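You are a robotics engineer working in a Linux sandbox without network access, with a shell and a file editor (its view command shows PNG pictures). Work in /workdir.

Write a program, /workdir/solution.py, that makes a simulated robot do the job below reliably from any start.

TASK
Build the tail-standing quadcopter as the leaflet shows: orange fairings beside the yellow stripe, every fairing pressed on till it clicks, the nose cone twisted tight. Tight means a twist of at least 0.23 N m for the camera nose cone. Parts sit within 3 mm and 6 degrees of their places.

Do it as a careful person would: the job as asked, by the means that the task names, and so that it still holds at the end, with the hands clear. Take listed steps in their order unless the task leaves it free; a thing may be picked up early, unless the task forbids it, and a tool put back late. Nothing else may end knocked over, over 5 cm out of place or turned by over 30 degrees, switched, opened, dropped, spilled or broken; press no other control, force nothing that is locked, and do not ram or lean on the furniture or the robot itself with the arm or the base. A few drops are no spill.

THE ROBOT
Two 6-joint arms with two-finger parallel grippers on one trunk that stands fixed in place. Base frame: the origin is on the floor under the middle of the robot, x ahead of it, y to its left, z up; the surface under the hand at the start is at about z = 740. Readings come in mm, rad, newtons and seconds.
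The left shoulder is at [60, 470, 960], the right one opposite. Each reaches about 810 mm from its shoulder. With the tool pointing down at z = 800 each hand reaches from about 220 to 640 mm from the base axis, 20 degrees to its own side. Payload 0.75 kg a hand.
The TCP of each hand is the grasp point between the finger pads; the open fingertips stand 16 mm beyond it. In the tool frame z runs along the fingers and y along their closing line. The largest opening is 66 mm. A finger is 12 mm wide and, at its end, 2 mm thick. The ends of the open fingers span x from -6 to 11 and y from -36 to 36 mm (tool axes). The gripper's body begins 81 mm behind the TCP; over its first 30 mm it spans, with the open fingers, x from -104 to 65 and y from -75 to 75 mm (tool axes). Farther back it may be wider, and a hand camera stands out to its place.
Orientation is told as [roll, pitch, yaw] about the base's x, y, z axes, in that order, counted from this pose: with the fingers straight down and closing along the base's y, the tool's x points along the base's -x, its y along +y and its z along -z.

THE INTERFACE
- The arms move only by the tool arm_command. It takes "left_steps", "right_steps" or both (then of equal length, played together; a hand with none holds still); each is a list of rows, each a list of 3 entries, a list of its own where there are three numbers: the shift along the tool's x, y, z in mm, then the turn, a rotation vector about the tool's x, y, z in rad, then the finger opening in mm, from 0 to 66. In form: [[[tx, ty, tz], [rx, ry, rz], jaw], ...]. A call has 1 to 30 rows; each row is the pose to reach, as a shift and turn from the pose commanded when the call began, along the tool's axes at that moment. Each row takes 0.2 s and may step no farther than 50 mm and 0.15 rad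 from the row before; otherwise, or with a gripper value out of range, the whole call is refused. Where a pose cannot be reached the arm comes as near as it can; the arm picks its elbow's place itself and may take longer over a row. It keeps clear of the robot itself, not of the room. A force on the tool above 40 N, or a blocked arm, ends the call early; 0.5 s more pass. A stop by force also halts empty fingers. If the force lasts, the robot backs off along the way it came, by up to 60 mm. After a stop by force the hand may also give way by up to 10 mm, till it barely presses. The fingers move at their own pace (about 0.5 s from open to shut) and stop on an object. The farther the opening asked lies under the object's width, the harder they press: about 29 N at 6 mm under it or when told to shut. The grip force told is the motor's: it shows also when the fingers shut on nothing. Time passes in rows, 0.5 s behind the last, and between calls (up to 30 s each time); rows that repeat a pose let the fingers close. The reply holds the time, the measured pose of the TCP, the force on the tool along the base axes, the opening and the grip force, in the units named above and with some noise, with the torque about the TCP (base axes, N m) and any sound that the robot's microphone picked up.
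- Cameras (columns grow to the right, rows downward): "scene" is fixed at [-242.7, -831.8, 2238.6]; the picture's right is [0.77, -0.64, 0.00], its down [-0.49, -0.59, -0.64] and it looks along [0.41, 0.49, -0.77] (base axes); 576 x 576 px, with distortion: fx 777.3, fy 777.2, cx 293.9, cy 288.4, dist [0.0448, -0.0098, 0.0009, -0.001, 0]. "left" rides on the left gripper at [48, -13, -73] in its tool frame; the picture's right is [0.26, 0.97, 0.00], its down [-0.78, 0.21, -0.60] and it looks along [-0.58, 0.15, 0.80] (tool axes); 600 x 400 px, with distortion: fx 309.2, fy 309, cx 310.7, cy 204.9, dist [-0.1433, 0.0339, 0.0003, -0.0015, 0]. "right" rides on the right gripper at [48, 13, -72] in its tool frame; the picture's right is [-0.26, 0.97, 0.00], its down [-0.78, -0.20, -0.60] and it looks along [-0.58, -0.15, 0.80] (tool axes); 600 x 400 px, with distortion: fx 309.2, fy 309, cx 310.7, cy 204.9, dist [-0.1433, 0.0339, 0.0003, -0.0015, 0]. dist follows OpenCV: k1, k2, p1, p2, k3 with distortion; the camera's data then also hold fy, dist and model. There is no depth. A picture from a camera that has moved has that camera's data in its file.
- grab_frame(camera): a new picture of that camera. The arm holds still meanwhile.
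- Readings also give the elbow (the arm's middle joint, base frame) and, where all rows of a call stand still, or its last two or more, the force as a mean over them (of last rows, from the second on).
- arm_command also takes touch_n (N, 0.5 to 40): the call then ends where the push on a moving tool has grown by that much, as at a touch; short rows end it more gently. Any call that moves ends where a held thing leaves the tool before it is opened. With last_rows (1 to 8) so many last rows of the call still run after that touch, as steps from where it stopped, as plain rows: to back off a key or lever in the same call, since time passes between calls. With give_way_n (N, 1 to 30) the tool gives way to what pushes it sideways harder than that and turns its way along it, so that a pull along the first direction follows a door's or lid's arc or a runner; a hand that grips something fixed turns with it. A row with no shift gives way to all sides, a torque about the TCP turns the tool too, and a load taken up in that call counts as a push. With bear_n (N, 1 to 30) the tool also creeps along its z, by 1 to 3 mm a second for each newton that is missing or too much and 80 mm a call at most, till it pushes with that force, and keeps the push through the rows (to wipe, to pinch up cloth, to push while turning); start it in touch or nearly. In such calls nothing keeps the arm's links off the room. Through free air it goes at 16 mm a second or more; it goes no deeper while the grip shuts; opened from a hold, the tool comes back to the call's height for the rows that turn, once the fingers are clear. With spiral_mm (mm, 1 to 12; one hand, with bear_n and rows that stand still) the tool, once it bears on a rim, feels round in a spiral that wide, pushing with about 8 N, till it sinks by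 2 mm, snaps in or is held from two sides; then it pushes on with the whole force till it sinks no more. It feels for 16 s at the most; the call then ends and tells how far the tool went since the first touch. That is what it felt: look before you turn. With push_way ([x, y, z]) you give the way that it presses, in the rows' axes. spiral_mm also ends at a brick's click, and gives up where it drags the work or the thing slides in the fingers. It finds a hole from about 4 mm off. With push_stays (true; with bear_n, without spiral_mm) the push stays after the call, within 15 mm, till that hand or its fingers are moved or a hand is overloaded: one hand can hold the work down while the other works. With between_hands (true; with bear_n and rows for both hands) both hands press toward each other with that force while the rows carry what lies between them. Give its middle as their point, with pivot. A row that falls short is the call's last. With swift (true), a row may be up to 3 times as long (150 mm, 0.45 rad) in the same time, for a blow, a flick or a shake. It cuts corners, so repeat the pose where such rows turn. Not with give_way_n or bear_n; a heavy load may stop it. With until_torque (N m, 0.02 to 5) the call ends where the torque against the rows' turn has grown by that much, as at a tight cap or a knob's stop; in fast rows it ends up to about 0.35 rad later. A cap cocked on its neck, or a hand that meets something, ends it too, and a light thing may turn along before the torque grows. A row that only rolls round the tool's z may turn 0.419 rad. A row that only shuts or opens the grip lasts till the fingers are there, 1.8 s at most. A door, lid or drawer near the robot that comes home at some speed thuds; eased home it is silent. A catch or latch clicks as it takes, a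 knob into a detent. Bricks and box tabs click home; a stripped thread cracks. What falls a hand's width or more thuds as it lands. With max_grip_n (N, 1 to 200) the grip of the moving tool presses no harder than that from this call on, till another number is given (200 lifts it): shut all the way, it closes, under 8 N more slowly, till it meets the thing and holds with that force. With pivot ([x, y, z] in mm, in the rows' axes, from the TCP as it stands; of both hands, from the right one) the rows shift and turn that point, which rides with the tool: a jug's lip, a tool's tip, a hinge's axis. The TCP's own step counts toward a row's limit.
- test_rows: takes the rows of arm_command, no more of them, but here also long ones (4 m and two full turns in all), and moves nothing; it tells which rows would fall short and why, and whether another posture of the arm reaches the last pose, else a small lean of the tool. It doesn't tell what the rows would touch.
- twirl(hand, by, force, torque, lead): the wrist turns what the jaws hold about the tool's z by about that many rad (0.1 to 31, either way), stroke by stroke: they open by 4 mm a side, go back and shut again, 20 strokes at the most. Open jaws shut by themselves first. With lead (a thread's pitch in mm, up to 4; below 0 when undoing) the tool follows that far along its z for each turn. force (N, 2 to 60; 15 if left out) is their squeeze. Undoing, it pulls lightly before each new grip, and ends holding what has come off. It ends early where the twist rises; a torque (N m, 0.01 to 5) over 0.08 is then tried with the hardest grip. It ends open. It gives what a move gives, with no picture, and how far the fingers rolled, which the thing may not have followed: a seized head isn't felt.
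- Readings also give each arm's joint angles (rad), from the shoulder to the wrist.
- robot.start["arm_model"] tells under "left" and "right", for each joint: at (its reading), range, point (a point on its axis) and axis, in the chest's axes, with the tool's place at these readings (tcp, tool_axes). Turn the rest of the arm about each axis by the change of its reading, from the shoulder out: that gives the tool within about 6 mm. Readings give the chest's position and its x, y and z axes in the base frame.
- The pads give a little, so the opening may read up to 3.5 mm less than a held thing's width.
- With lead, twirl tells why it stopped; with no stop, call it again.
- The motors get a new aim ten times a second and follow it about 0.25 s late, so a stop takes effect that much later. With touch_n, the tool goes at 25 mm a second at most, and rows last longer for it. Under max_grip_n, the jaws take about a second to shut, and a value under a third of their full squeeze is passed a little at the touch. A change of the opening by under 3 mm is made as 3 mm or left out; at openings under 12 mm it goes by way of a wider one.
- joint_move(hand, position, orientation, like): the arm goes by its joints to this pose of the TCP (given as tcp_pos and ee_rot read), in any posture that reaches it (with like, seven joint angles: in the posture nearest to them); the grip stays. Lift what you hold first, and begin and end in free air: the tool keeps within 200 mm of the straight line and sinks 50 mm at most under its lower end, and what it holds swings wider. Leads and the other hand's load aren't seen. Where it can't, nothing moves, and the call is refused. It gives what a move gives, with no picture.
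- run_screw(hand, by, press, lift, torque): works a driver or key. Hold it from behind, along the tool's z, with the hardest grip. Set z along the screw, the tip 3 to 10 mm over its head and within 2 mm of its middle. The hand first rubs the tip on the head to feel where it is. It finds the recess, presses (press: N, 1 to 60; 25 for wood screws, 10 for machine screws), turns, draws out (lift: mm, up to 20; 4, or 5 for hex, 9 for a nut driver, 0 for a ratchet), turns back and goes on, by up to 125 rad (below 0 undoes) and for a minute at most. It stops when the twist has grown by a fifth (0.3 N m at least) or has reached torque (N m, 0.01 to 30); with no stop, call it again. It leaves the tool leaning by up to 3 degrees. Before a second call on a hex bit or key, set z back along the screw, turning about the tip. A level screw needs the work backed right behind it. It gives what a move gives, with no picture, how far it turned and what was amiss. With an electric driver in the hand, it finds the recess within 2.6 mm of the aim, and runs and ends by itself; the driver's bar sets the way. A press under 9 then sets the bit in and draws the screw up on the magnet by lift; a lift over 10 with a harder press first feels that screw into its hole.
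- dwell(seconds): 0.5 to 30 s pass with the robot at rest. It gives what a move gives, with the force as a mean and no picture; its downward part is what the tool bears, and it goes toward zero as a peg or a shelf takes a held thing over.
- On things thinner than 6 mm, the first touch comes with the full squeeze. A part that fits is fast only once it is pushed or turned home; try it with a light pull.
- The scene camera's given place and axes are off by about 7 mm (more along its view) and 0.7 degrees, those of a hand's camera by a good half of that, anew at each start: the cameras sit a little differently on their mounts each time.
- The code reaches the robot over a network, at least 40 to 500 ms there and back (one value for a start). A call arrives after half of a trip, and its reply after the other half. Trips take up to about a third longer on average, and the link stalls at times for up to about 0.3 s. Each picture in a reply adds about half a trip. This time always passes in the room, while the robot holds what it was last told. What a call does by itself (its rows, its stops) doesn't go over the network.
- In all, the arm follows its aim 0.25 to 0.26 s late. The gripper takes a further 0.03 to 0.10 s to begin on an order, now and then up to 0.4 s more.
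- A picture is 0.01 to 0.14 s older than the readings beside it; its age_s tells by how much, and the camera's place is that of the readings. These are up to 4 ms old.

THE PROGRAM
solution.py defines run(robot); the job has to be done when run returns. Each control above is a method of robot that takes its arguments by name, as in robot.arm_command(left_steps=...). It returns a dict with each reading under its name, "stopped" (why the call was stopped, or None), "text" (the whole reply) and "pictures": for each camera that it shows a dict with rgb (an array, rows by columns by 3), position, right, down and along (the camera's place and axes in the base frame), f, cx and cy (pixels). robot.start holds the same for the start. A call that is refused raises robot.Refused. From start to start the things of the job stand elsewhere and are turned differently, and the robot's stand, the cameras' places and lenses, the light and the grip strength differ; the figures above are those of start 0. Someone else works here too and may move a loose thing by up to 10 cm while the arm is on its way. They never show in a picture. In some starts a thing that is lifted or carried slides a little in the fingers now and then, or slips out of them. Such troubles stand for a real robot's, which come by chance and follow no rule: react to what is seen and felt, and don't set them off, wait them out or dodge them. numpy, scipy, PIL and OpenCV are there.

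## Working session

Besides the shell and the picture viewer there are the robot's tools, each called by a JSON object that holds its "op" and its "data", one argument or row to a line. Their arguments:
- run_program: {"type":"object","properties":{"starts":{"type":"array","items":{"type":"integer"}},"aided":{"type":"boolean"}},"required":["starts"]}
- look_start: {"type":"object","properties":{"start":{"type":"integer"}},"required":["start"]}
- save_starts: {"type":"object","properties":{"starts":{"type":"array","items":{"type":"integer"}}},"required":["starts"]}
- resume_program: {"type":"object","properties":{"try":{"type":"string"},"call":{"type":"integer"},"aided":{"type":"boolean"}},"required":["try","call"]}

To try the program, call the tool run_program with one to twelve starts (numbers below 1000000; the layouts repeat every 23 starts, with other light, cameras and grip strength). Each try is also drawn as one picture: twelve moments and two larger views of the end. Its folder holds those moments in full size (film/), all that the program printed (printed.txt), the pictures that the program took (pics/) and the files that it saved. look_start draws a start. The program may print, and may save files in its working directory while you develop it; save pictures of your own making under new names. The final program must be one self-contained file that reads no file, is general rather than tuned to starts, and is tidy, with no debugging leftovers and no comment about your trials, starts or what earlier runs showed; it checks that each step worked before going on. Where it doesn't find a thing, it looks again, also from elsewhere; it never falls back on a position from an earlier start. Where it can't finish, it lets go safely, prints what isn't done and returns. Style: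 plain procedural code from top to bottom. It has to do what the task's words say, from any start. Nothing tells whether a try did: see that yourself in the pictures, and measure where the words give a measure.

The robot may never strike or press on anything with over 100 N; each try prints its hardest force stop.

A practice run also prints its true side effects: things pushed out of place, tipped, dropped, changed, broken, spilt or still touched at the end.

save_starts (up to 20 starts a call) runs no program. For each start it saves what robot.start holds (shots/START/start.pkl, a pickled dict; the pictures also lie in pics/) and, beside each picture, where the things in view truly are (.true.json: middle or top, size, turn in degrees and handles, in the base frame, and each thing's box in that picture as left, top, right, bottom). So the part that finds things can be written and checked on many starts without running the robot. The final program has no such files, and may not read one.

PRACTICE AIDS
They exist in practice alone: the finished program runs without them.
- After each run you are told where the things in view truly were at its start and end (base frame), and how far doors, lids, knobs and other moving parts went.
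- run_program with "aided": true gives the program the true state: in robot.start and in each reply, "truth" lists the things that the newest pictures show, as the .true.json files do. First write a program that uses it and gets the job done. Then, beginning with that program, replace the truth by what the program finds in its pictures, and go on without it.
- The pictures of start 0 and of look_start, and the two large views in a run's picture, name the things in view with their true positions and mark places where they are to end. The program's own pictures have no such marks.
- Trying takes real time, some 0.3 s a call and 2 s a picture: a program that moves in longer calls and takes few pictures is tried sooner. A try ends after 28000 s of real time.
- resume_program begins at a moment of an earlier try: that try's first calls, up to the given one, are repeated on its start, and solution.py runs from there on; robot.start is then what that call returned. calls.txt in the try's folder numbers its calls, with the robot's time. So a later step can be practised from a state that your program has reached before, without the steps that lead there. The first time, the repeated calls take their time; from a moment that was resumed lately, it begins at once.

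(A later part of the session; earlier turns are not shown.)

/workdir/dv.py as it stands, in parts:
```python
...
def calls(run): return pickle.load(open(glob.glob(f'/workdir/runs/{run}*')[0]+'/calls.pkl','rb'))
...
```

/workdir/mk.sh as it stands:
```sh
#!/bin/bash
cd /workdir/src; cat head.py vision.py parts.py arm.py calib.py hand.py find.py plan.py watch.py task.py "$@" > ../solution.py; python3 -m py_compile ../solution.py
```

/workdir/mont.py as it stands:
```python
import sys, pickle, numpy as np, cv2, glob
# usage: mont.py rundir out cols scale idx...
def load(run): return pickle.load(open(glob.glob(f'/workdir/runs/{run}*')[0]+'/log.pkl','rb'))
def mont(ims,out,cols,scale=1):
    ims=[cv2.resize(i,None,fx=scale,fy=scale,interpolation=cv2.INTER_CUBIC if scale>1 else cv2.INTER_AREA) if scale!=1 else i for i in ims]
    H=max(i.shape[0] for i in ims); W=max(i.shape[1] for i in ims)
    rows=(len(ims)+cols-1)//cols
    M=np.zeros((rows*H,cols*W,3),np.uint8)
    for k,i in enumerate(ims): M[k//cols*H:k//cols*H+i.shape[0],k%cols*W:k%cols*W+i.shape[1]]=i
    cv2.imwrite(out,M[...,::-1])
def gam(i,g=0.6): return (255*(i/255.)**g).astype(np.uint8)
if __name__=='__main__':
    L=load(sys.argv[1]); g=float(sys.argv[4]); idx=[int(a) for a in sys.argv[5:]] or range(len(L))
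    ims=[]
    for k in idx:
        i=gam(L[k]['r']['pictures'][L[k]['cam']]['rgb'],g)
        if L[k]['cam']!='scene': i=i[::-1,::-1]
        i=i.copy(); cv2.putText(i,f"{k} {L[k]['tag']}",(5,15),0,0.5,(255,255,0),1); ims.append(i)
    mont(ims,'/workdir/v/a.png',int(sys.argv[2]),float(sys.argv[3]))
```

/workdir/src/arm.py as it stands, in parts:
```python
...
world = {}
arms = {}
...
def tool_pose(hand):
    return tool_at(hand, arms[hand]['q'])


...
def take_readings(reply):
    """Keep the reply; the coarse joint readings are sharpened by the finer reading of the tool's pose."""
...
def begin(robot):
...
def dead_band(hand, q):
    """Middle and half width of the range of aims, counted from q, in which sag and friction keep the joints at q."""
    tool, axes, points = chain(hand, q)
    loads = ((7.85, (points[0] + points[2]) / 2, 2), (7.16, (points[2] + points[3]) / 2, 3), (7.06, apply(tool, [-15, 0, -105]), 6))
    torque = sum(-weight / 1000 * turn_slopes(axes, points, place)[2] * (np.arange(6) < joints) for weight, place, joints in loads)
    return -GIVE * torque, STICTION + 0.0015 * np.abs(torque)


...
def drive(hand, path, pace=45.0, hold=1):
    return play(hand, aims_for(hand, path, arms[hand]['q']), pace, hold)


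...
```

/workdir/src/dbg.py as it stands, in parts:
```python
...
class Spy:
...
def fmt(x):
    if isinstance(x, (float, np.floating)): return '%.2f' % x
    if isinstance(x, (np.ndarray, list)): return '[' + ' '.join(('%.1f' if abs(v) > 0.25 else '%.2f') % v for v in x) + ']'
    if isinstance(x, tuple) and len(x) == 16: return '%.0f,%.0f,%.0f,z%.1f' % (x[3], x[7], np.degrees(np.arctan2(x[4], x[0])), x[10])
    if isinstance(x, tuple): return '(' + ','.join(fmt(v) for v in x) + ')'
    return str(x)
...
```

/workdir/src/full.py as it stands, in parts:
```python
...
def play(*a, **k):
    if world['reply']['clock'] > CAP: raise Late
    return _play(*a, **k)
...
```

```bash
cd /workdir && cat src/find.py src/watch.py src/dbg.py src/full.py src/e30.py
```

```text
# ---------------------------------------------------------------- finding things by colour and outline

def corners_of(shape):
    return np.vstack([hull[3] for hull in shape['hulls']])


def resting(shape, up):
    """The pose in which a body rests on the table, with its middle over the origin and this direction of its own upward."""
    up = unit(np.array(up, float))
    across = unit(np.cross(up, [1e-6, 0, 1]))
    R = np.array([np.cross(across, up), across, up])
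    return pose([*-(R @ middle_of(shape))[:2], -(corners_of(shape) @ up).min()], R)


def is_lying(T):
    return T[2, 2] < 0.7


def stuffing_of(shape):
    """Points spread evenly through the inside of a body."""
    corners = corners_of(shape)
    points = np.random.default_rng(0).uniform(corners.min(0), corners.max(0), (20000, 3))
    inside = [(points @ planes[:, :3].T + planes[:, 3]).max(1) < -1 for planes, _, _, _ in shape['hulls']]
    return points[np.any(inside, 0)][:200]


def kind_of(shape, tint, count, period, span, standing, *fallen):
    """period is the turn after which it looks the same (0: any), and span the range of turns in which its outline is sought.
    standing lists its upright pose on the table, and fallen the directions of its own that point up when it has fallen over."""
    shape['stuffing'] = stuffing_of(shape)
    return dict(shape=shape, tint=tint, count=count, period=period, span=span, rests=standing + [resting(shape, up) for up in fallen])


FULL, QUARTER_TURN = 2 * np.pi, np.pi / 2
KINDS = dict(
    jig=kind_of(JIG, 'solid', 1, FULL, 0, [pose()]),
    leaflet=kind_of(LEAFLET, 'solid', 1, FULL, 1.4, [pose((-70, 0, 0))]),
    stand=kind_of(STAND, 'white', 1, np.pi, np.pi, [pose()]),
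    battery=kind_of(BATTERY, 'blue', 1, QUARTER_TURN, QUARTER_TURN, [pose()], (1, 0, 0)),
    orange=kind_of(FAIRING, 'orange', 2, 0, 0, [pose()], (1, 0, 0)),
    cone=kind_of(CONE, 'dark', 1, FULL, 0, [pose()], (1, 0, 0)),
    white=kind_of(FAIRING, 'white', 2, 0, 0, [pose()], (1, 0, 0)),
    wing=kind_of(WING, 'dark', 4, FULL, FULL, [pose((-45, 0, 0))], (0.169, 1, 0), (0.169, -1, 0)),
    motor=kind_of(MOTOR, 'solid', 4, 0, 0, [], (1, 0, 0.143)))
TABLE_X, TABLE_Y = (240, 900), (-640, 560)
WORK_SPACE = new_shape()
add_hull(WORK_SPACE, list(itertools.product(TABLE_X, TABLE_Y, (0, 80))))


def table_grid(step):
    return np.array([(x, y, world['jig'][2, 3]) for x in np.arange(*TABLE_X, step) for y in np.arange(*TABLE_Y, step)])


def above(value, level, width):
    return np.clip((value - level) / width + 0.5, 0, 1)


def tints(view):
    """For each colour that matters, how well every pixel has it; colours are judged against that of the table."""
    if 'tints' not in view:
        level = np.log(view['tone'] + 4)
        points = table_grid(15)
        points = points[in_picture(view, pixels_of(view, points)) & ~hidden(points, view['T'][:3, 3], bodies_but(), 2.0)]
        table = sample(level, pixels_of(view, points)[None])[0] if len(points) else np.zeros((0, 3))
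        table = table[table[:, 0] - table[:, 2] < -0.12]
        colours = world.setdefault(('table', view['camera']), [])
        if len(table) >= (200 if colours else 20):
            colours.append(np.median(table, 0))
        level -= np.median(colours or [np.log([85, 100, 112])], 0).astype(np.float32)
        light, warmth = level.mean(2), level[..., 0] - level[..., 2]
        lime = level[..., 1] - (level[..., 0] + level[..., 2]) / 2
        dark = above(warmth - 3 * lime - 0.15 * light, 0.24, 0.16) * above(-light, 0.2, 0.2)
        dark *= above(-warmth, -0.36, 0.12) * above(warmth, -0.2, 0.15)
        white = above(warmth, 0.17, 0.12) * above(-warmth, -0.7, 0.2) * above(light + 4 * lime, -0.65, 0.3)
        view['tints'] = dict(dark=dark, white=white, solid=np.maximum(dark, above(warmth, 0.14, 0.12)),
                             orange=above(warmth, 0.9, 0.3), blue=above(-warmth, 0.2, 0.15),
                             yellow=above(warmth, 0.9, 0.3) * above(lime, 0.12, 0.1))
    return view['tints']


def things_of(*kinds):
    return [thing for thing in world['things'] if thing['kind'] in kinds]


def thing_at(*seat):
    return next((thing for thing in world['things'] if thing['seat'] == seat), None)


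def add_thing(kind, T, seat=None):
    """seat is None on the table, misses lists the holds with which a move failed, and done tells that it is fitted for good."""
    world['things'].append(dict(kind=kind, T=T, seat=seat, misses=[], done=False))
    return world['things'][-1]


def forget(*gone):
    world['things'] = [thing for thing in world['things'] if not any(thing is lost for lost in gone)]


def missing(kind):
    return KINDS[kind]['count'] - len(things_of(kind))


def bodies_but(*left_out):
    """The jig and all known things, each as (shape, pose)."""
    things = [thing for thing in world['things'] if not any(thing is gone for gone in left_out)]
    return [(JIG, world['jig'])] + [(KINDS[thing['kind']]['shape'], thing['T']) for thing in things]


def on_level(view, pixel, height):
    """The point at this height that a pixel shows."""
    eye, ray = view['T'][:3, 3], view['T'][:3, :3] @ rays_of(view['lens'], pixel)[0]
    return eye + ray * (height - eye[2]) / min(ray[2], -1e-3)


def colour_maps(view, kind, others):
    """What each pixel is worth inside a thing's outline, and what it costs just outside."""
    free = view['free'] & (cv2.dilate(cover(view, others), np.ones((3, 3), np.uint8)) == 0)
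    if view['camera'] == 'scene':
        free &= cover(view, [(WORK_SPACE, pose((0, 0, world['jig'][2, 3])))]) > 0
    tint = tints(view)[KINDS[kind]['tint']] * free
    return np.dstack([2 * tint - free, tint]).astype(np.float32)


def slide(view, shape, poses, maps, reach, size=16):
    """Slide each pose across the table by up to reach mm. Gives the best fit of an outline to the colours, and its pose."""
    middle = apply(poses[0], middle_of(shape))
    centre = pixels_of(view, middle)
    shapes = [outlines(view, shape, T) for T in poses]
    if not all(shapes):
        return -1.0, poses[0]
    zoom = size / max(np.abs(polygon - centre).max() for polygons in shapes for polygon in polygons)
    half, rim = size + size // 8, np.ones((size // 4 + 1,) * 2, np.uint8)
    steps = int(reach * zoom * view['lens']['f'] / apply(inv(view['T']), middle)[2] + 0.7)
    patch = cv2.warpAffine(maps, np.c_[zoom * np.eye(2), half + steps - zoom * centre], (2 * (half + steps) + 1,) * 2)
    gain, loss = cv2.split(patch)
    best = (-np.inf,)
    for T, polygons in zip(poses, shapes):
        inside = filled([(polygon - centre) * zoom + half for polygon in polygons], (2 * half + 1,) * 2).astype(np.float32)
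        around = cv2.dilate(inside, rim) - inside
        score = (cv2.matchTemplate(gain, inside / inside.sum(), cv2.TM_CCORR)
                 - cv2.matchTemplate(loss, around / around.sum(), cv2.TM_CCORR))
        if score.max() > best[0]:
            best = score.max(), T, np.array(np.unravel_index(score.argmax(), score.shape))[::-1] - steps
    return best[0], pose(on_level(view, centre + best[2] / zoom, middle[2]) - middle) @ best[1]


def search(view, kind, rests, others):
    """Poses on the table at which the picture may show a thing of this kind beside the other bodies, with their scores."""
    shape = KINDS[kind]['shape']
    maps = colour_maps(view, kind, others)
    middle, extent = middle_of(shape), max(hull[2] for hull in shape['hulls'])
    step = max(60.0, 0.6 * extent)
    seen = cv2.integral(maps[..., 1])
    found = []
    for rest in rests:
        span = FULL if is_lying(rest) else KINDS[kind]['span']
        yaws = np.arange(-span / 2, span / 2 + 0.01, np.pi / 9)
        for cell in table_grid(step):
            X = apply(inv(view['T']), cell + [0, 0, apply(rest, middle)[2]])
            if X[2] < max(50.0, 0.7 * np.hypot(X[0], X[1])):
                continue
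            scale, centre = view['lens']['f'] / X[2], project(view['lens'], X)
            (u0, v0), (u1, v1) = np.clip([centre - 0.6 * step * scale, centre + 0.6 * step * scale], 0, maps.shape[1::-1]).astype(int)
            if seen[v1, u1] + seen[v0, u0] - seen[v0, u1] - seen[v1, u0] < 0.3 * (min(extent, 0.6 * step) * scale) ** 2:
                continue
            score, T = slide(view, shape, [pose(cell, Rz(yaw)) @ rest for yaw in yaws], maps, 0.6 * step)
            for fine in (0.15, 0.06):
                if score > 0.1:
                    spins = [0] if len(yaws) == 1 else fine * np.array([0, -1, 1, -2, 2])
                    score, T = slide(view, shape, [turned(T, spin, middle) for spin in spins], maps, 0.3 * extent, 32)
            x, y, _ = apply(T, middle)
            if score > 0.2 and TABLE_X[0] < x < TABLE_X[1] and TABLE_Y[0] < y < TABLE_Y[1]:
                found.append((score, T))
    best = []
    for score, T in sorted(found, key=lambda entry: -entry[0]):
        if all(np.abs(gap(T, better) / [4, 4, 4, 0.1, 0.1, 0.1]).max() > 1 for _, better in best):
            best.append((score, T))
    return best[:8 * len(rests)]


def sharpness(view, T):
    """Pixels to the millimetre at a pose."""
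    return view['lens']['f'] / np.linalg.norm(T[:3, 3] - view['T'][:3, 3])


def showing(view, shape, T, others):
    """The pixels at which points spread through a body show, and what share of those points they are."""
    points = apply(T, shape['stuffing'])
    X = apply(inv(view['T']), points)
    pixels = project(view['lens'], X)
    seen = np.flatnonzero((X[:, 2] > 0.6 * np.hypot(X[:, 0], X[:, 1])) & in_picture(view, pixels, 1))
    seen = seen[~hidden(points[seen], view['T'][:3, 3], others, 0.5)]
    return pixels[seen].round().astype(int), len(seen) / len(points)


def measure(view, kind, T, others, shift=4.0, spin=0.1, rise=0.7):
    """Lay a resting thing's edges on the picture. Adds how much of it shows, and how much of that has its colour."""
    shape = KINDS[kind]['shape']
    spread = np.diag([shift, shift, rise, 0.002, 0.002, spin if KINDS[kind]['period'] or is_lying(T) else 1e-4]) ** 2
    far = np.clip((1.5 * max(shift, rise) + 1) * sharpness(view, T), 2.5, 9)
    fit = match([view], shape, T, spread, others, np.geomspace(far, 1.5, 5))
    pixels, fit['shown'] = showing(view, shape, fit['T'], others)
    fit['colour'] = tints(view)[KINDS[kind]['tint']][pixels[:, 1], pixels[:, 0]].mean() if len(pixels) else 0.0
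    return fit


def best_guess(view, kind, others):
    """The best fit of a thing of this kind on the table beside the other bodies, or None. Only close pictures show fallen things."""
    close = view['camera'] in HANDS and world['ready']
    best = None
    for score, T in search(view, kind, [rest for rest in KINDS[kind]['rests'] if close or not is_lying(rest)], others):
        if not is_lying(T) or sharpness(view, T) > 0.7:
            fit = measure(view, kind, T, others, 10.0 if kind == 'leaflet' else 4.0)
            fit['worth'] = score + fit['share'] * min(1, 0.5 + fit['shown'])
            sound = fit['share'] > 0.45 and fit['colour'] > 0.6 and fit['worth'] > (best['worth'] if best else 0.85)
            if sound and gaps(balls_in(KINDS[kind]['shape'], fit['T']), solids_of(others)).min() > -7:
                best = fit
    return best


def discover(view, kind):
    """Add the thing of this kind that the picture shows best among those not yet known. Tells whether there is one."""
    fit = best_guess(view, kind, bodies_but())
    if fit:
        add_thing(kind, fit['T'])
        note('found', view['camera'], kind, fit['T'][:3, 3], fit['T'][:3, 2], fit['worth'], fit['share'])
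    return fit is not None


# ---------------------------------------------------------------- keeping track of things

def rest_of(thing):
    return max(KINDS[thing['kind']]['rests'], key=lambda rest: rest[2, :3] @ thing['T'][2, :3])


def flattened(thing):
    """A thing's pose, put back on the table's level."""
    level = levelled(thing['T'] @ inv(rest_of(thing)))
    level[2, 3] = world['jig'][2, 3]
    return level @ rest_of(thing)


def motors_on_stand():
    return [thing for thing in things_of('motor') if thing['seat'] and thing['seat'][0] == 'stand']


def fits(fit):
    return fit['share'] > (0.3 if fit['colour'] > 0.9 else 0.4) and fit['colour'] > 0.55


def recheck(view, thing):
    """Measure a thing on the table anew if the picture shows enough of it, and forget it if it isn't there."""
    kind, others = thing['kind'], bodies_but(thing)
    shown = showing(view, KINDS[kind]['shape'], thing['T'], others)[1]
    if shown < (0.6 if kind == 'leaflet' else 0.3) or sharpness(view, thing['T']) < 0.3:
        return
    fit = measure(view, kind, flattened(thing), others)
    note('recheck', kind, gap(fit['T'], thing['T'])[[0, 1, 2, 5]], fit['share'], fit['colour'], shown)
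    if fits(fit):
        thing.update(T=fit['T'], view=view, fit=fit)
        for motor in motors_on_stand() if kind == 'stand' else ():
            motor['T'] = seat_pose(motor['seat'])
    elif shown > 0.6 or fit['colour'] < 0.3:
        forget(thing, *(motors_on_stand() if kind == 'stand' else ()))


def reconsider(view, thing):
    """A thing on the table whose edges fit poorly may have fallen over: take the pose that fits clearly better, if there is one."""
    fit = best_guess(view, thing['kind'], bodies_but(thing)) if thing['fit']['share'] < 0.5 else None
    if fit and fit['count'] > 1.25 * thing['fit']['count'] + 10:
        note('reconsidered', thing['kind'], gap(fit['T'], thing['T']))
        thing.update(T=fit['T'], fit=fit)


def face_cone(view, cone):
    """Only its lens tells how the cone is turned, so all turns are tried."""
    others = bodies_but(cone)
    trials = [measure(view, 'cone', turned(cone['T'], angle), others, 0.5, 0.15) for angle in np.arange(20) * np.pi / 10]
    cone['T'] = max(trials, key=lambda fit: fit['count'] * (1.4 - 0.4 / max(fit['share'], 0.01)))['T']


def measure_seated(view, kind, seat, T, others):
    """The best fit of a part in a seat, at its place or as far above it as it may have stuck."""
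    shift, spin = dict(slot=(0.5, 0.025), bay=(0.6, 0.02), nose=(0.8, 0.2), stand=(2.0, 0)).get(seat[0], (1.5, 0))
    best = measure(view, kind, T, others, shift, spin, 1.0)
    for height in np.arange(4, SEATS[seat[0]][0] + 2, 4) if best['share'] < 0.6 else ():
        fit = measure(view, kind, raised(seat_pose(seat), height), others, shift, spin, 2.0)
        if fit['share'] > best['share'] + 0.15 and fit['count'] > best['count']:
            best = fit
    note('seated', kind, seat, gap(best['T'], seat_pose(seat))[[0, 1, 2, 5]], best['share'], best['colour'], best['shown'])
    return best


def least_shown(kind):
    """How much of a seated part must show for it to be judged; motors and the battery are mostly sunk in their seats."""
    return dict(motor=0.15, battery=0.12).get(kind, 0.3)


def is_home(thing):
    off = gap(thing['T'], seat_pose(thing['seat']))
    return off[2] < 4.5 and abs(off[5]) < 0.08 if thing['kind'] == 'cone' else off[2] < 2


def remeasure(view, thing):
    """Measure a seated part anew. Tells whether it is there, or gives None if the picture can't tell."""
    others = bodies_but(thing)
    if showing(view, KINDS[thing['kind']]['shape'], thing['T'], others)[1] < least_shown(thing['kind']):
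        return None
    fit = measure_seated(view, thing['kind'], thing['seat'], thing['T'], others)
    there = fit['share'] > 0.38 and (fits(fit) or fit['share'] > 0.6)
    if there:
        thing.update(T=fit['T'], view=view)
    return there


def remeasure_fuselage(view):
    """The fuselage has a little play in the jig, so its place is taken anew from every close picture."""
    guess = nudged(world['fuselage'], 0.3 * gap(world['jig'] @ pose(R=Rz(world['stripe'])), world['fuselage']))
    top = np.eye(6)
    top[:3, 3:] = np.cross([0, 0, FUSELAGE_TOP], np.eye(3)).T
    spread = top @ np.diag([0.5, 0.5, 0.25, 0.001, 0.001, 0.01]) ** 2 @ top.T
    fit = match([view], FUSELAGE, guess, spread, bodies_but(), (4, 3, 2, 1.5))
    note('fuselage', apply(fit['T'], [0, 0, FUSELAGE_TOP]) - apply(world['jig'], [0, 0, FUSELAGE_TOP]), fit['share'], fit['count'])
    if fit['share'] > 0.5 and fit['count'] > 60:
        world['fuselage'] = fit['T']


def discover_seated(view, kind, seat):
    """Add the part that the picture shows in a seat that was thought to be empty, if there is one."""
    T, others = seat_pose(seat), bodies_but()
    if sharpness(view, T) > 0.8 and showing(view, KINDS[kind]['shape'], T, others)[1] > 1.3 * least_shown(kind):
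        fit = measure_seated(view, kind, seat, T, others)
        if fit['share'] > 0.45 and (kind == 'motor' or fit['colour'] > 0.7):
            thing = add_thing(kind, fit['T'], seat)
            thing['done'] = seat[0] in ('slot', 'ring', 'bay') and is_home(thing)


def observe(view):
    """Bring the list of things up to date with a picture."""
    for thing in sorted(world['things'], key=lambda thing: -sharpness(view, thing['T'])):
        if thing['seat'] is None and (view['camera'] in HANDS or 'view' not in thing):
            recheck(view, thing)
    for kind in list(KINDS)[1:]:
        for seat in vacant_seats(kind):
            if missing(kind):
                discover_seated(view, kind, seat)
        while missing(kind) and discover(view, kind):
            pass


def take_turn(hand):
    """Get the other arm out of the way."""
    return park(other(hand))


def outlooks(point, distance, hands, shape=None, T=None, others=()):
    """Postures from which a hand's camera sees a point, or the body around it: the easy and unhindered ones first."""
    solids, found = surroundings(), []
    for hand in hands:
        outward = bearing(point - arms[hand]['shoulder'])
        for swing, dip in itertools.product((0, -0.45, 0.45, -0.9, 0.9), (1.05, 0.85, 0.65, 0.45)):
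            tool = viewpoint(hand, point, outward + swing, dip, distance)
            q = joints_for(hand, tool, 598.0)
            if q is not None and tool[2, 3] > world['jig'][2, 3] + 90:
                points = point[None] if shape is None else apply(T, shape['stuffing'][::5])
                blocked = hidden(points, (tool @ camera_mount(hand))[:3, 3], bodies_but() if shape is None else others).mean()
                cost = strain(q) + 3 * crowding(hand, q, 66, solids) + 5 * blocked + (dip - 0.85) ** 2 + 0.3 * swing ** 2
                if cost < np.inf:
                    found.append((cost + 1.0 * (hand != hands[0]), hand, q))
    return [entry[1:] for entry in sorted(found, key=lambda entry: entry[0])]


def look_from(hand, q):
    """A picture from this posture with the fingers out of the way, or None."""
    if not arms[hand]['held']:
        arms[hand]['jaw'] = 66.0
    return look(hand) if take_turn(hand) and travel(hand, q) else None


def nearest_hands(point):
    return sorted(HANDS, key=lambda hand: np.linalg.norm(point - arms[hand]['shoulder']))


def look_over(point, distance=330.0, choice=0):
    """Look at a place on the table with the nearer hand, and note what is there."""
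    found = outlooks(np.array([point[0], point[1], world['jig'][2, 3] + 20]), distance, nearest_hands(np.r_[point[:2], 0]))
    view = look_from(*found[choice % len(found)]) if found else None
    if view:
        observe(view)


def hints(kind):
    """Places at which the scene camera, with both arms out of the way, shows something like a thing of this kind."""
    if not (park('left') and park('right')):
        return []
    view, places = look('scene'), []
    observe(view)
    for _, T in search(view, kind, KINDS[kind]['rests'], bodies_but()) if missing(kind) else ():
        place = apply(T, middle_of(KINDS[kind]['shape']))
        if all(np.linalg.norm(place - known) > 70 for known in places):
            places.append(place)
    return places[:3]


def seek(kind, near):
    """Look for the missing things of a kind: near a place, where the scene camera hints at them, and then all over the table."""
    places = sorted(itertools.product((350, 530, 700), range(-450, 451, 180)), key=lambda place: np.linalg.norm(near[:2] - place))
    if missing(kind):
        look_over(near, 250.0)
    hinted = hints(kind) if missing(kind) else []
    stops = [(place, 230.0, choice) for choice in (0, 5) for place in hinted] + [(near, 230.0, 5)]
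    for stop in stops + [(place, 330.0, 0) for place in places] + [(place, 240.0, 6) for place in places]:
        if missing(kind):
            look_over(*stop)


def inspect(hand, thing, view):
    """The picture in which a seated part is found: this one or, if it leaves doubt, one from a better place. Else None."""
    if remeasure(view, thing):
        return view
    shape = KINDS[thing['kind']]['shape']
    middle = apply(thing['T'], middle_of(shape))
    for hand, q in outlooks(middle, 180.0, (hand, other(hand)), shape, thing['T'], bodies_but(thing))[:7:3]:
        view = look_from(hand, q)
        if view and remeasure(view, thing):
            return view
    return None


# ---------------------------------------------------------------- getting ready

def find_jig():
    """The jig as the scene camera shows it, with both arms out of the way."""
    for _ in range(3):
        view = look('scene')
        for score, T in search(view, 'jig', KINDS['jig']['rests'], [])[:2]:
            fit = max((measure(view, 'jig', T @ pose(R=Rz(yaw)), (), 5.0, 0.1) for yaw in np.arange(-3, 4) * np.pi / 14),
                      key=lambda fit: fit['count'])
            note('scene jig', fit['T'][:3, 3], bearing(fit['T'][:3, 0]), score, fit['share'])
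            if score > 0.4 and fit['share'] > 0.35:
                world['first_jig'] = world['jig'] = pose([*fit['T'][:2, 3], TABLE_HEIGHT], levelled(fit['T'])[:3, :3])
                world['spread'] = np.diag(np.r_[ARM_ERRORS, ARM_ERRORS, 15, 15, 3, 0.06] ** 2)
                observe(view)
                return True
    return False


def stripe_votes(view):
    """For each quarter turn of the fuselage, how well the picture shows the yellow stripe where it would then be."""
    votes = []
    for k in range(4):
        points = apply(world['jig'] @ pose(R=Rz(k * QUARTER_TURN)), [(-28.5, y, z) for y in (-3, 3) for z in range(76, 123, 5)])
        pixels = pixels_of(view, points)
        seen = pixels[in_picture(view, pixels) & ~hidden(points, view['T'][:3, 3], [(JIG, world['jig'])], 0.4)].round().astype(int)
        votes.append((2 * tints(view)['yellow'][seen[:, 1], seen[:, 0]] - 1).sum())
    return np.array(votes)


def learn_arm(hand):
    """Look at the jig from the postures that tell most about this arm's errors. Gives the votes for the stripe, or None."""
    tried, votes = [], []
    solids = surroundings()
    while len(votes) < 8 and len(tried) < 14:
        target = world['jig'][:3, 3] + [0, 0, 100]
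        outward, best = bearing(target - arms[hand]['shoulder']), (-np.inf,)
        choices = ((-0.8, -0.4, 0, 0.4, 0.8), (0.45, 0.7, 0.95), (190, 240), (-1.2, -0.6, 0, 0.6, 1.2))
        for choice in itertools.product(*choices if votes else ((0, -0.3, 0.3), (0.7, 0.9), (240, 290), (0,))):
            tool = viewpoint(hand, target, outward + choice[0], *choice[1:])
            q = joints_for(hand, tool, 595.0)
            if q is not None and choice not in tried and q[4] > 0.25 and tool[2, 3] > target[2] + 75:
                gain = np.linalg.slogdet(jig_spread(hand, q))[1] if votes else 0
                if gain > best[0] and gaps(balls_of(hand, q, 66), solids).min() > 25:
                    best = gain, choice, q
        if len(best) == 1:
            break
        tried.append(best[1])
        view = look_from(hand, best[2])
        if view and sight_jig(view):
            votes.append(stripe_votes(view))
    return np.sum(votes, 0) if len(votes) >= 5 else None


def get_ready(robot):
    """Find the jig, learn both arms' errors on it, and find the parts. Tells whether the work can begin."""
    begin(robot)
    for hand in HANDS:
        arms[hand]['rest'] = rest_posture(hand, np.array(robot.start['pictures']['scene']['position']))
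        drive(hand, [arms[hand]['q'] - [0, 0.15, 0, 0, 0, 0], arms[hand]['rest']])
    if not find_jig():
        return False
    votes = np.zeros(4)
    for hand in HANDS[::-1]:
        seen = learn_arm(hand)
        if seen is None:
            return False
        votes += seen
        side = np.sign(arms[hand]['shoulder'][1])
        for x, y in ((600, 130), (430, 200), (560, 350)):
            look_over((x, side * y))
    note('stripe', votes)
    world['stripe'] = votes.argmax() * QUARTER_TURN
    world['fuselage'] = world['jig'] @ pose(R=Rz(world['stripe']))
    world['ready'] = True
    for kind in list(KINDS)[1:]:
        seek(kind, (things_of('stand')[0]['T'] if kind == 'motor' and things_of('stand') else world['jig'])[:3, 3])
    return True

import pickle, time, copy, os, sys
np.set_printoptions(suppress=True, precision=2, linewidth=200)
LOG = dict(calls=[], pics=[]); T0 = time.time()
def slim(r): return {k: v for k, v in r.items() if k not in ('pictures', 'arm_model')}
class Spy:
    def __init__(s, robot, n0=0):
        s.r = robot; s.start = robot.start; s.Refused = robot.Refused; s.n = n0; s.truth = robot.start.get('truth')
    def __getattr__(s, name):
        f = getattr(s.r, name)
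        def call(**kw):
            s.n += 1
            if LOG['pics'] and 'after' not in LOG['pics'][-1]: LOG['pics'][-1]['after'] = snapshot(True)
            t0 = time.time(); r = f(**kw); LOG['t_' + name] = LOG.get('t_' + name, 0) + time.time() - t0
            if r.get('truth'): s.truth = r['truth']
            e = dict(n=s.n, name=name, kw={k: v for k, v in kw.items() if 'steps' not in k}, r=slim(r), tag=LOG.get('tag', ''),
                     aim={h: arms[h]['aim'].copy() for h in arms if 'aim' in arms[h]})
            LOG['calls'].append(e)
            if name == 'grab_frame':
                c = kw['camera']
                LOG['pics'].append(dict(n=s.n, tag=LOG.get('tag', ''), cam=c, r=r, state=slim(world['reply']), snap=snapshot(True)))
            else:
                ex = [l for l in r['text'].split('\n') if not l.startswith(('left_', 'right_', 'chest', 'clock', 'stop')) and 'joints allow' not in l]
                if ex or r['stopped']: note('!!', (r['stopped'] or '')[:110], ' | '.join(ex)[:220])
            return r
        return call
def snapshot(light=False):
    memo = {id(t['view']): 0 for t in world.get('things', []) + [a['held'] for a in arms.values() if a['held']] if 'view' in t}
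    return copy.deepcopy(({k: v for k, v in world.items() if k not in ('robot', 'reply') and not (light and k in ('sightings', 'scene'))}, arms), memo)
def checkpoint(name):
    pickle.dump((world['robot'].n, snapshot()), open(f'cp_{name}.pkl', 'wb')); print('CP', name, world['robot'].n)
def restore(robot, path, call=None):
    import glob
    n, (w, a) = pickle.load(open(glob.glob('/workdir/runs/' + path)[0], 'rb'))
    world.clear(); world.update(w); arms.update(a); world['robot'] = Spy(robot, call or n)
    if 'left_tcp_pos' in robot.start: take_readings(robot.start)
    else: take_readings(world['robot'].dwell(seconds=0.5))
def dump():
    print('real', int(time.time() - T0), {k[2:]: int(v) for k, v in LOG.items() if k.startswith('t_')})
    open('notes.txt', 'w').write(''.join('%d %s\n' % (n, ' '.join(fmt(x) for x in a)) for n, a in LOG.get('notes', [])))
    pickle.dump(LOG['pics'], open('log.pkl', 'wb')); pickle.dump(LOG['calls'], open('calls.pkl', 'wb'))
def tag(t): LOG['tag'] = t
def truth(name):
    t = world['robot'].truth
    t = t['things'] if isinstance(t, dict) and 'things' in t else t
    return [x for x in t if x['name'] == name]
D = np.radians
def guarded(f):
    def run(robot):
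        try: f(robot)
        except Exception:
            import traceback; print(traceback.format_exc()[-1200:])
        dump()
    return run
def note(*a):
    LOG.setdefault('notes', []).append((getattr(world.get('robot'), 'n', 0), copy.deepcopy(a)))
def fmt(x):
    if isinstance(x, (float, np.floating)): return '%.2f' % x
    if isinstance(x, (np.ndarray, list)): return '[' + ' '.join(('%.1f' if abs(v) > 0.25 else '%.2f') % v for v in x) + ']'
    if isinstance(x, tuple) and len(x) == 16: return '%.0f,%.0f,%.0f,z%.1f' % (x[3], x[7], np.degrees(np.arctan2(x[4], x[0])), x[10])
    if isinstance(x, tuple): return '(' + ','.join(fmt(v) for v in x) + ')'
    return str(x)
def stage():
    take_readings(world['robot'].dwell(seconds=0.5))
    pickle.dump((world['robot'].n, snapshot()), open(f"cp_{world['robot'].n}.pkl", 'wb')); note('CP', len(open_steps()), 'open', world['reply']['clock'])

class Late(Exception): pass
_play = play
def play(*a, **k):
    if world['reply']['clock'] > CAP: raise Late
    return _play(*a, **k)
CAP = 1900
@guarded
def run(robot):
    try:
        if not get_ready(Spy(robot)): return print('not ready')
        stage()
        print('undone', build())
        park('left'); park('right')
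    except Late: print('late', len(open_steps()))

@guarded
def run(robot):
    begin(Spy(robot)); R = world['robot']; h = 'right'
    q = np.array([0.1, 0.85, 0.9, 0.5, 1.0, -1.0])
    drive(h, [arms[h]['q'] - [0, 0.15, 0, 0, 0, 0], q * [-1, 0.6, 1, 1, 1, 1]]); q = arms[h]['q'].copy()
    def test(name, n, count=14, **kw):
        Q = []
        play(h, [q + dead_band(h, q)[0]], hold=1)
        for k in range(count):
            take_readings(R.arm_command(right_steps=[[[0, 0, 0], [0, 0, 0], 66]] * n, **kw)); Q.append(arms[h]['q'].copy())
        d = np.diff(Q, axis=0)
        print(name, n, 'dq', fmt(d.std(0) * 1000), 'sd', fmt(np.std(Q, 0) * 1000), 't', world['reply']['clock'])
    for n in (1, 2, 4, 12, 28): test('plain', n)
    test('touch', 2, touch_n=20)
    test('give', 2, give_way_n=25)
    test('swift', 2, swift=True)
    test('torque', 2, until_torque=4)
```

```bash
cd /workdir && cat > src/e31.py <<'EOF'


@guarded
def run(robot):
    begin(Spy(robot)); R = world['robot']; h = 'right'
    q = np.array([0.1, 0.85, 0.9, 0.5, 1.0, -1.0])
    drive(h, [arms[h]['q'] - [0, 0.15, 0, 0, 0, 0], q * [-1, 0.6, 1, 1, 1, 1]]); q = arms[h]['q'].copy()
    Z = [0, 0, 0]
    def test(name, calls, count=10, **kw):
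        Q, P = [], []
        for k in range(count):
            for rows in calls(k):
                take_readings(R.arm_command(right_steps=rows, **kw))
            Q.append(arms[h]['q'].copy()); P.append(tool_pose(h)[:3, 3])
        print(name, 'sd', fmt(np.std(Q, 0) * 1000), 'pos', fmt(np.std(P, 0)), 't', world['reply']['clock'])
    play(h, [q + dead_band(h, q)[0]], hold=1)
    test('jaw', lambda k: [[[Z, Z, 66 - 20 * (k % 2)]] * 4])
    test('1e-9', lambda k: [[[[1e-9, 0, 0], Z, 46]] * 4])
    test('1e-9rot', lambda k: [[[Z, [1e-9, 0, 0], 46]] * 4])
    test('0.02', lambda k: [[[[0.02 * (-1) ** k, 0, 0], Z, 46]] * 4])
    test('0.3', lambda k: [[[[0.3 * (-1) ** k, 0, 0], Z, 46]] * 4])
    def peck(n, d=8.0): return lambda k: [[[[0, 0, -d * s], Z, 46] for s in (0.5, 1, 1, 0.6, 0.3, 0.1)] + [[Z, Z, 46]] * n]
    def two(n, d=8.0): return lambda k: [[[[0, 0, -d], Z, 46]] * 2, [[[0, 0, d * s], Z, 46] for s in (0.4, 0.7, 0.9)] + [[[0, 0, d], Z, 46]] * n]
    test('peck2', peck(2)); test('peck12', peck(12))
    test('two2', two(2)); test('two12', two(12))
    test('touch', two(2), touch_n=35)
    test('give', two(2), give_way_n=29)
    test('swift', two(2), swift=True)
EOF
./mk.sh dbg.py e31.py
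```

```text
(no output)
```

{"op": "run_program", "data": {
  "starts": [0]
}}

```text
start 0: the program ran to its end; ended at 287 s after 173 calls; force stops 0; side effects: none; picture: runs/028_start0/film.png
truly, at the start (base frame, mm): wing middle [564.0, 131.0, 772.0], turned 19.0 degrees; wing motor middle [451.0, -175.0, 771.0], turned -38.0 degrees; wing middle [473.0, 229.0, 772.0], turned -7.0 degrees; wing motor middle [418.0, -218.0, 771.0], turned -38.0 degrees; wing middle [404.0, 320.0, 772.0], turned -17.0 degrees; wing motor middle [385.0, -260.0, 771.0], turned -38.0 degrees; wing middle [532.0, 406.0, 772.0], turned -8.0 degrees; wing motor middle [352.0, -303.0, 771.0], turned -38.0 degrees; blue battery middle [682.0, -196.0, 777.0], turned -67.0 degrees; white fairing middle [612.0, -233.0, 761.0], turned 1.0 degrees; white fairing middle [625.0, -387.0, 761.0], turned -30.0 degrees; orange fairing middle [551.0, -174.0, 761.0], turned 14.0 degrees; orange fairing middle [546.0, -271.0, 761.0], turned 6.0 degrees; camera nose cone middle [686.0, -299.0, 778.0], turned -77.0 degrees; motor stand middle [402.0, -239.0, 759.0], turned -128.0 degrees; striped fuselage middle [525.0, 0.0, 812.0], turned -90.0 degrees
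truly, at the end (base frame, mm): wing middle [564.0, 131.0, 772.0], turned 19.0 degrees; wing motor middle [451.0, -175.0, 771.0], turned -38.0 degrees; wing middle [473.0, 229.0, 772.0], turned -7.0 degrees; wing motor middle [418.0, -218.0, 771.0], turned -38.0 degrees; wing middle [404.0, 320.0, 772.0], turned -17.0 degrees; wing motor middle [385.0, -260.0, 771.0], turned -38.0 degrees; wing middle [532.0, 406.0, 772.0], turned -8.0 degrees; wing motor middle [352.0, -303.0, 771.0], turned -38.0 degrees; blue battery middle [682.0, -196.0, 777.0], turned -67.0 degrees; white fairing middle [612.0, -233.0, 761.0], turned 1.0 degrees; white fairing middle [625.0, -387.0, 761.0], turned -30.0 degrees; orange fairing middle [551.0, -174.0, 761.0], turned 14.0 degrees; orange fairing middle [546.0, -271.0, 761.0], turned 6.0 degrees; camera nose cone middle [686.0, -299.0, 778.0], turned -77.0 degrees; striped fuselage middle [525.0, 0.0, 812.0], turned -90.0 degrees; motor stand middle [402.0, -239.0, 759.0], turned -128.0 degrees
jaw sd [0.19 0.7 4.2 1.6 6.1 0.9] pos [0.5 0.4 0.7] t 21.6
1e-9 sd [0.3 0.3 1.4 0.3 0.5 0.4] pos [0.10 0.18 0.4] t 35.2
1e-9rot sd [0.21 0.08 0.10 0.20 0.3 0.15] pos [0.04 0.13 0.06] t 49.0
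0.02 sd [0.08 0.06 0.10 0.02 0.08 0.03] pos [0.01 0.05 0.00] t 62.6
0.3 sd [0.09 0.4 0.5 0.5 0.22 0.4] pos [0.10 0.00 0.01] t 76.2
peck2 sd [0.4 1.1 2.3 0.8 0.9 0.3] pos [0.24 0.25 0.8] t 97.8
peck12 sd [0.3 0.3 3.0 0.6 1.2 0.6] pos [0.16 0.14 1.0] t 139.3
two2 sd [0.3 0.8 2.3 0.6 1.1 0.5] pos [0.23 0.18 0.8] t 164.5
two12 sd [0.3 0.4 1.7 0.6 1.2 0.7] pos [0.12 0.12 0.7] t 210.0
touch sd [0.3 0.5 1.7 0.7 1.0 0.5] pos [0.15 0.15 0.8] t 236.4
give sd [0.3 0.4 1.0 0.3 0.7 0.3] pos [0.11 0.16 0.4] t 261.6
swift sd [0.16 0.14 1.7 0.3 0.8 0.19] pos [0.11 0.13 0.6] t 286.9
real 236 {'joint_move': 0, 'arm_command': 235}
```

```bash
cd /workdir && cat dv.py | head -60; cat jq.py; python3 - <<'EOF'
import pickle, numpy as np
np.set_printoptions(suppress=True, precision=1, linewidth=200)
C = pickle.load(open('runs/028_start0/calls.pkl','rb'))
q0=None
for e in C[:26]:
    q=np.delete(e['r']['right_joint angles'],2)
    if e['n']==3: q0=q
    print(e['n'], e['name'], e['r']['clock'], (q-(q0 if q0 is not None else 0))*1000, e['r']['right_tcp_pos'], e['r']['right_gripper_width'])
EOF
```

```text
# offline access to the program's modules
import os,sys,glob
os.chdir('/workdir')
for f in ['head','vision','parts','arm','calib']+[x for x in ['hand','find','plan','watch','task'] if os.path.exists(f'src/{x}.py')]+['dbg']: exec(compile(open(f'/workdir/src/{f}.py').read(),f+'.py','exec'))
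from mont import load, mont, gam
def use(e):
    w,a=copy.deepcopy(e['snap']); world.clear(); world.update(w); world.setdefault('sightings',[]); arms.update(a); world['reply']=e['state']
def view_of(e,cal=None):
    use(e)
    if cal:
        for h in HANDS: arms[h]['errors']=cal[1][1][h]['errors']
        world['jig']=cal[1][0]['jig']
    c=e['cam']; v=make_view(e['r']['pictures'][c]); v['camera']=c
    if c in HANDS:
        v['q']=arms[c]['q'].copy(); v['T']=tool_pose(c)@camera_mount(c)
        if 'finger_free' in globals(): v['free']=finger_free(c,v)
    return v
def cp(path): return pickle.load(open(glob.glob('/workdir/runs/'+path)[0],'rb'))
def calls(run): return pickle.load(open(glob.glob(f'/workdir/runs/{run}*')[0]+'/calls.pkl','rb'))
def overlay(view,bodies,scale=2,box=None,g=0.6,colors=[(255,0,0),(0,255,0),(255,255,0),(0,255,255),(255,0,255)],hide=(),free=False):
    im=gam(view['rgb'].astype(np.uint8),g)
    if free: im=np.where(view['free'][...,None],im,(im*np.array([1,0.8,0.5])).astype(np.uint8))
    im=cv2.resize(im,None,fx=scale,fy=scale,interpolation=cv2.INTER_CUBIC)
    for i,(s,T) in enumerate(bodies):
        _,_,uv,n=visible_edges(view,s,T,list(bodies)+list(hide))
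        for u in uv:
            p=((u+0.5)*scale-0.5).round().astype(int); cv2.circle(im,(int(p[0]),int(p[1])),1 if scale>=3 else 0,colors[i%len(colors)],-1)
    if box is not None:
        c,w,h=box; c=pixels_of(view,np.array(c,float)) if len(c)==3 else c
        x0=int(np.clip(c[0]-w/2,0,view['rgb'].shape[1]-w)*scale); y0=int(np.clip(c[1]-h/2,0,view['rgb'].shape[0]-h)*scale); im=im[y0:y0+int(h*scale),x0:x0+int(w*scale)]
    if view.get('camera')!='scene': im=im[::-1,::-1]
    return np.ascontiguousarray(im)
def rectify(v,T,ur,vr,s=4,g=0.5,grid=10):
    # plane = T's x (columns) and y (rows)
    U,V=np.meshgrid(np.arange(ur[0],ur[1],1/s),np.arange(vr[0],vr[1],1/s)); P=np.stack([U,V,0*U],-1)
    im=gam(np.clip(sample(v['rgb'],pixels_of(v,apply(T,P))),0,255).astype(np.uint8),g)
    for u in range(int(np.ceil(ur[0]/grid)*grid),int(ur[1]),grid):
        for w in range(int(np.ceil(vr[0]/grid)*grid),int(vr[1]),grid): cv2.circle(im,(int((u-ur[0])*s),int((w-vr[0])*s)),2 if u==0 or w==0 else 1,(255,0,0),-1)
        if u%(2*grid)==0: cv2.putText(im,str(u),(int((u-ur[0])*s)-10,12),0,0.4,(0,0,255),1)
    for w in range(int(np.ceil(vr[0]/grid/2)*grid*2),int(vr[1]),2*grid): cv2.putText(im,str(w),(2,int((w-vr[0])*s)+4),0,0.4,(0,0,255),1)
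    return im
def plot(panels,cols,out='v/a.png',W=420,H=330):
    ims=[]
    for title,series in panels:
        im=np.full((H,W,3),255,np.uint8); X=np.concatenate([s[0] for s in series]); Y=np.concatenate([s[1] for s in series])
        x0,x1,y0,y1=X.min(),X.max(),Y.min(),Y.max(); f=lambda x,y:(int(30+(x-x0)/(x1-x0+1e-9)*(W-40)),int(H-20-(y-y0)/(y1-y0+1e-9)*(H-40)))
        cv2.line(im,f(x0,0),f(x1,0),(200,200,200)); cv2.line(im,f(0,y0),f(0,y1),(200,200,200))
        for s,c in zip(series,[(220,0,0),(0,150,0),(0,0,230),(0,0,0),(230,140,0),(160,0,160)]*3):
            for x,y in zip(s[0],s[1]): cv2.circle(im,f(x,y),2,c,-1)
            if len(s)>2: cv2.polylines(im,[np.array([f(x,y) for x,y in zip(s[0],s[1])])],False,c)
        cv2.putText(im,f'{title} x[{x0:.1f},{x1:.1f}] y[{y0:.1f},{y1:.1f}]',(5,14),0,0.45,(0,0,0),1); ims.append(im)
    mont(ims,out,cols)
# jq.py RUN hand a b : joint readings and aims (mrad, relative to the first) of calls a..b
from dv import *
run,hand,a,b=sys.argv[1],sys.argv[2],int(sys.argv[3]),int(sys.argv[4])
L=load(run); e=min(L,key=lambda e:abs(e['n']-a)); use(e)
if 'after' in e: w_,a_=copy.deepcopy(e['after']); world.update(w_); arms.update(a_)
held=arms[hand]['held']; C=calls(run); q0=None
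f=lambda v:' '.join('%4.0f'%x for x in v)
for i,c in enumerate(C):
    if a<=c['n']<=b and 'left_tcp_pos' in c['r']:
        r=c['r']; take_readings(r); T=tool_pose(hand); q=arms[hand]['q']; aim=C[i+1]['aim'][hand]
        if q0 is None: q0=q.copy(); print(fmt(q0), 'band',f(dead_band(hand,q)[0]*1000),'|',f(dead_band(hand,q)[1]*1000))
        p=apply(T@held['grip'],FEET[held['kind']]) if held else apply(T,TIP)
        print(c['n'],'%.1f'%r['clock'],fmt(p),'q',f((q-q0)*1000),'| aim',f((aim-q0)*1000),'| aim-q',f((aim-q)*1000))
1 joint_move 0.8 [ 707.  124. 1559.    0. 1480.  702.] [356.8, -216.9, 1017.5] 66.0
2 arm_command 4.3 [-105.  517.  888.  494. 1005. -991.] [690.9, -456.0, 1112.2] 66.0
3 arm_command 5.3 [0. 0. 0. 0. 0. 0.] [690.3, -455.3, 1113.8] 66.0
4 arm_command 6.7 [0. 0. 0. 0. 0. 0.] [690.3, -455.4, 1114.0] 66.0
5 arm_command 8.2 [ 0.  0.  4.  0. -9.  0.] [691.7, -456.0, 1113.7] 46.0
6 arm_command 10.3 [  0.   0.   7.  -2. -10.   0.] [691.3, -456.4, 1112.6] 66.0
7 arm_command 11.8 [  0.   0.   7.   2. -14.   0.] [691.7, -456.1, 1113.2] 46.0
8 arm_command 13.8 [  0.   0.   7.   2. -14.   0.] [691.6, -456.2, 1113.0] 66.0
9 arm_command 15.4 [  0.   0.   7.  -2. -14.   0.] [691.6, -456.5, 1112.8] 46.0
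10 arm_command 16.9 [  0.   0.  13.   3. -23.  -2.] [692.2, -456.2, 1112.4] 66.0
11 arm_command 18.5 [  0.   0.  13.   2. -21.  -2.] [692.1, -456.4, 1112.2] 46.0
12 arm_command 20.0 [  0.   0.  13.   0. -19.  -2.] [691.9, -456.6, 1112.0] 66.0
13 arm_command 21.6 [  0.   0.  11.   2. -12.  -2.] [691.0, -455.5, 1111.4] 46.0
14 arm_command 22.9 [  0.   0.  11.   2. -12.  -2.] [691.0, -455.6, 1111.7] 46.0
15 arm_command 24.3 [  0.   0.   9.   2. -12.  -2.] [691.1, -455.6, 1111.9] 46.0
16 arm_command 25.7 [  0.   0.   9.   2. -12.  -2.] [691.1, -455.5, 1112.0] 46.0
17 arm_command 27.0 [  0.   0.   9.   2. -12.  -2.] [691.2, -455.5, 1112.2] 46.0
18 arm_command 28.4 [  0.   0.   9.   2. -12.  -2.] [691.2, -455.6, 1112.4] 46.0
19 arm_command 29.8 [  0.   0.   7.   2. -12.  -2.] [691.2, -455.6, 1112.5] 46.0
20 arm_command 31.1 [  0.   0.   7.   2. -10.  -2.] [691.3, -455.9, 1112.6] 46.0
21 arm_command 32.5 [  0.   0.   7.   2. -10.  -2.] [691.3, -455.9, 1112.7] 46.0
22 arm_command 33.8 [  0.   0.   7.   2. -10.  -2.] [691.3, -455.9, 1112.8] 46.0
23 arm_command 35.2 [  0.   0.   7.   2. -10.  -2.] [691.3, -456.0, 1112.8] 46.0
24 arm_command 36.5 [  0.   0.   6.   2. -10.  -2.] [691.3, -456.0, 1112.9] 46.0
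25 arm_command 37.9 [  0.   0.   6.   2. -10.  -2.] [691.4, -456.0, 1113.0] 46.0
26 arm_command 39.3 [  0.   0.   6.   2. -10.  -2.] [691.4, -456.0, 1113.0] 46.0
```

```bash
cd /workdir && cat nt.sh; grep -n "hover" runs/026_start46/notes.txt | head -40 | cut -c1-100 | column -c 200
```

```text
#!/bin/bash
grep -v -e recheck -e 'travel' -e ' jig ' -e 'found scene' $(ls -d runs/$1*)/notes.txt | cut -c1-${2:-150}bash: column: command not found
```

```bash
cd /workdir && grep -e "hover" -e MOVE -e probe runs/026_start46/notes.txt | head -40 | cut -c1-100
```

```text
52 MOVE wing left (table,350,120,30,z1.0) 3.02 0.00 [366.3 332.7 740.3]
58 hover 1 [0.04 -0.22 -0.7]
69 MOVE wing right (slot,0) 0.42 38.00 [350.2 120.1 740.4]
77 hover 1 [0.20 0.18 1.0]
84 hover 2 [0.4 0.3 -0.8]
87 probe (slot,0) 0 [0.9 0.23 57.2] [0.7 0.6 4.0]
97 MOVE wing left (slot,3) 2.19 38.00 [433.3 233.2 739.6]
103 hover 1 [0.4 0.11 -0.10]
115 hover 7 [-0.05 -0.4 -0.9]
118 probe (slot,3) 0 [2.3 0.18 65.0] [9.0 -8.2 7.8]
125 hover 5 [0.01 -0.3 0.01]
128 probe (slot,3) 0 [2.9 -0.03 65.2] [2.4 -1.8 7.5]
138 hover 8 [0.5 -1.2 0.07]
141 probe (slot,3) 0 [4.4 -1.9 65.4] [5.4 -5.0 7.3]
146 hover 3 [-0.12 -0.21 -0.7]
150 probe (slot,3) 0 [-1.2 -0.3 53.6] [-4.8 5.7 1.4]
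160 MOVE wing left (table,570,360,90,z1.0) 2.71 0.00 [491.7 411.8 740.7]
169 hover 3 [0.7 -0.3 -1.0]
180 MOVE wing left (slot,1) 0.12 20.00 [570.5 360.6 740.3]
187 hover 2 [-0.21 -0.13 -0.3]
195 hover 3 [-0.4 0.3 -0.5]
198 probe (slot,1) 0 [0.3 0.12 56.5] [-2.7 3.1 2.5]
207 MOVE wing left (table,295,-60,-90,z1.0) 2.89 10.00 [525.0 115.1 740.1]
214 hover 2 [-0.01 0.6 -0.01]
226 MOVE wing right (slot,2) 0.15 20.00 [296.8 -59.5 739.7]
234 hover 1 [0.9 -0.4 0.01]
247 hover 8 [-0.7 0.5 0.6]
251 probe (slot,2) 0 [-0.5 -0.22 54.7] [0.6 0.6 3.8]
260 MOVE motor left (ring,0) 3.05 56.00 [453.6 -175.1 778.0]
269 MOVE motor right (ring,2) 4.07 12.00 [354.5 -303.5 777.9]
277 hover 1 [-0.09 -0.05 -0.09]
285 hover 3 [0.4 0.4 0.06]
287 probe (ring,2) 0 [-1.2 0.06 22.7] [0.9 -1.3 6.5]
294 hover 5 [-0.10 0.6 0.6]
297 probe (ring,2) 0 [-0.5 -0.16 16.3] [0.9 0.5 3.1]
304 MOVE motor left (ring,0) 1.70 51.00 [464.8 -63.4 817.2]
312 hover 1 [-0.13 0.6 -1.2]
320 hover 2 [-0.11 0.3 -1.0]
322 probe (ring,0) 0 [0.3 -0.3 16.3] [1.8 -0.4 3.4]
330 MOVE motor right (ring,3) 1.35 40.00 [421.4 -218.8 778.0]
```

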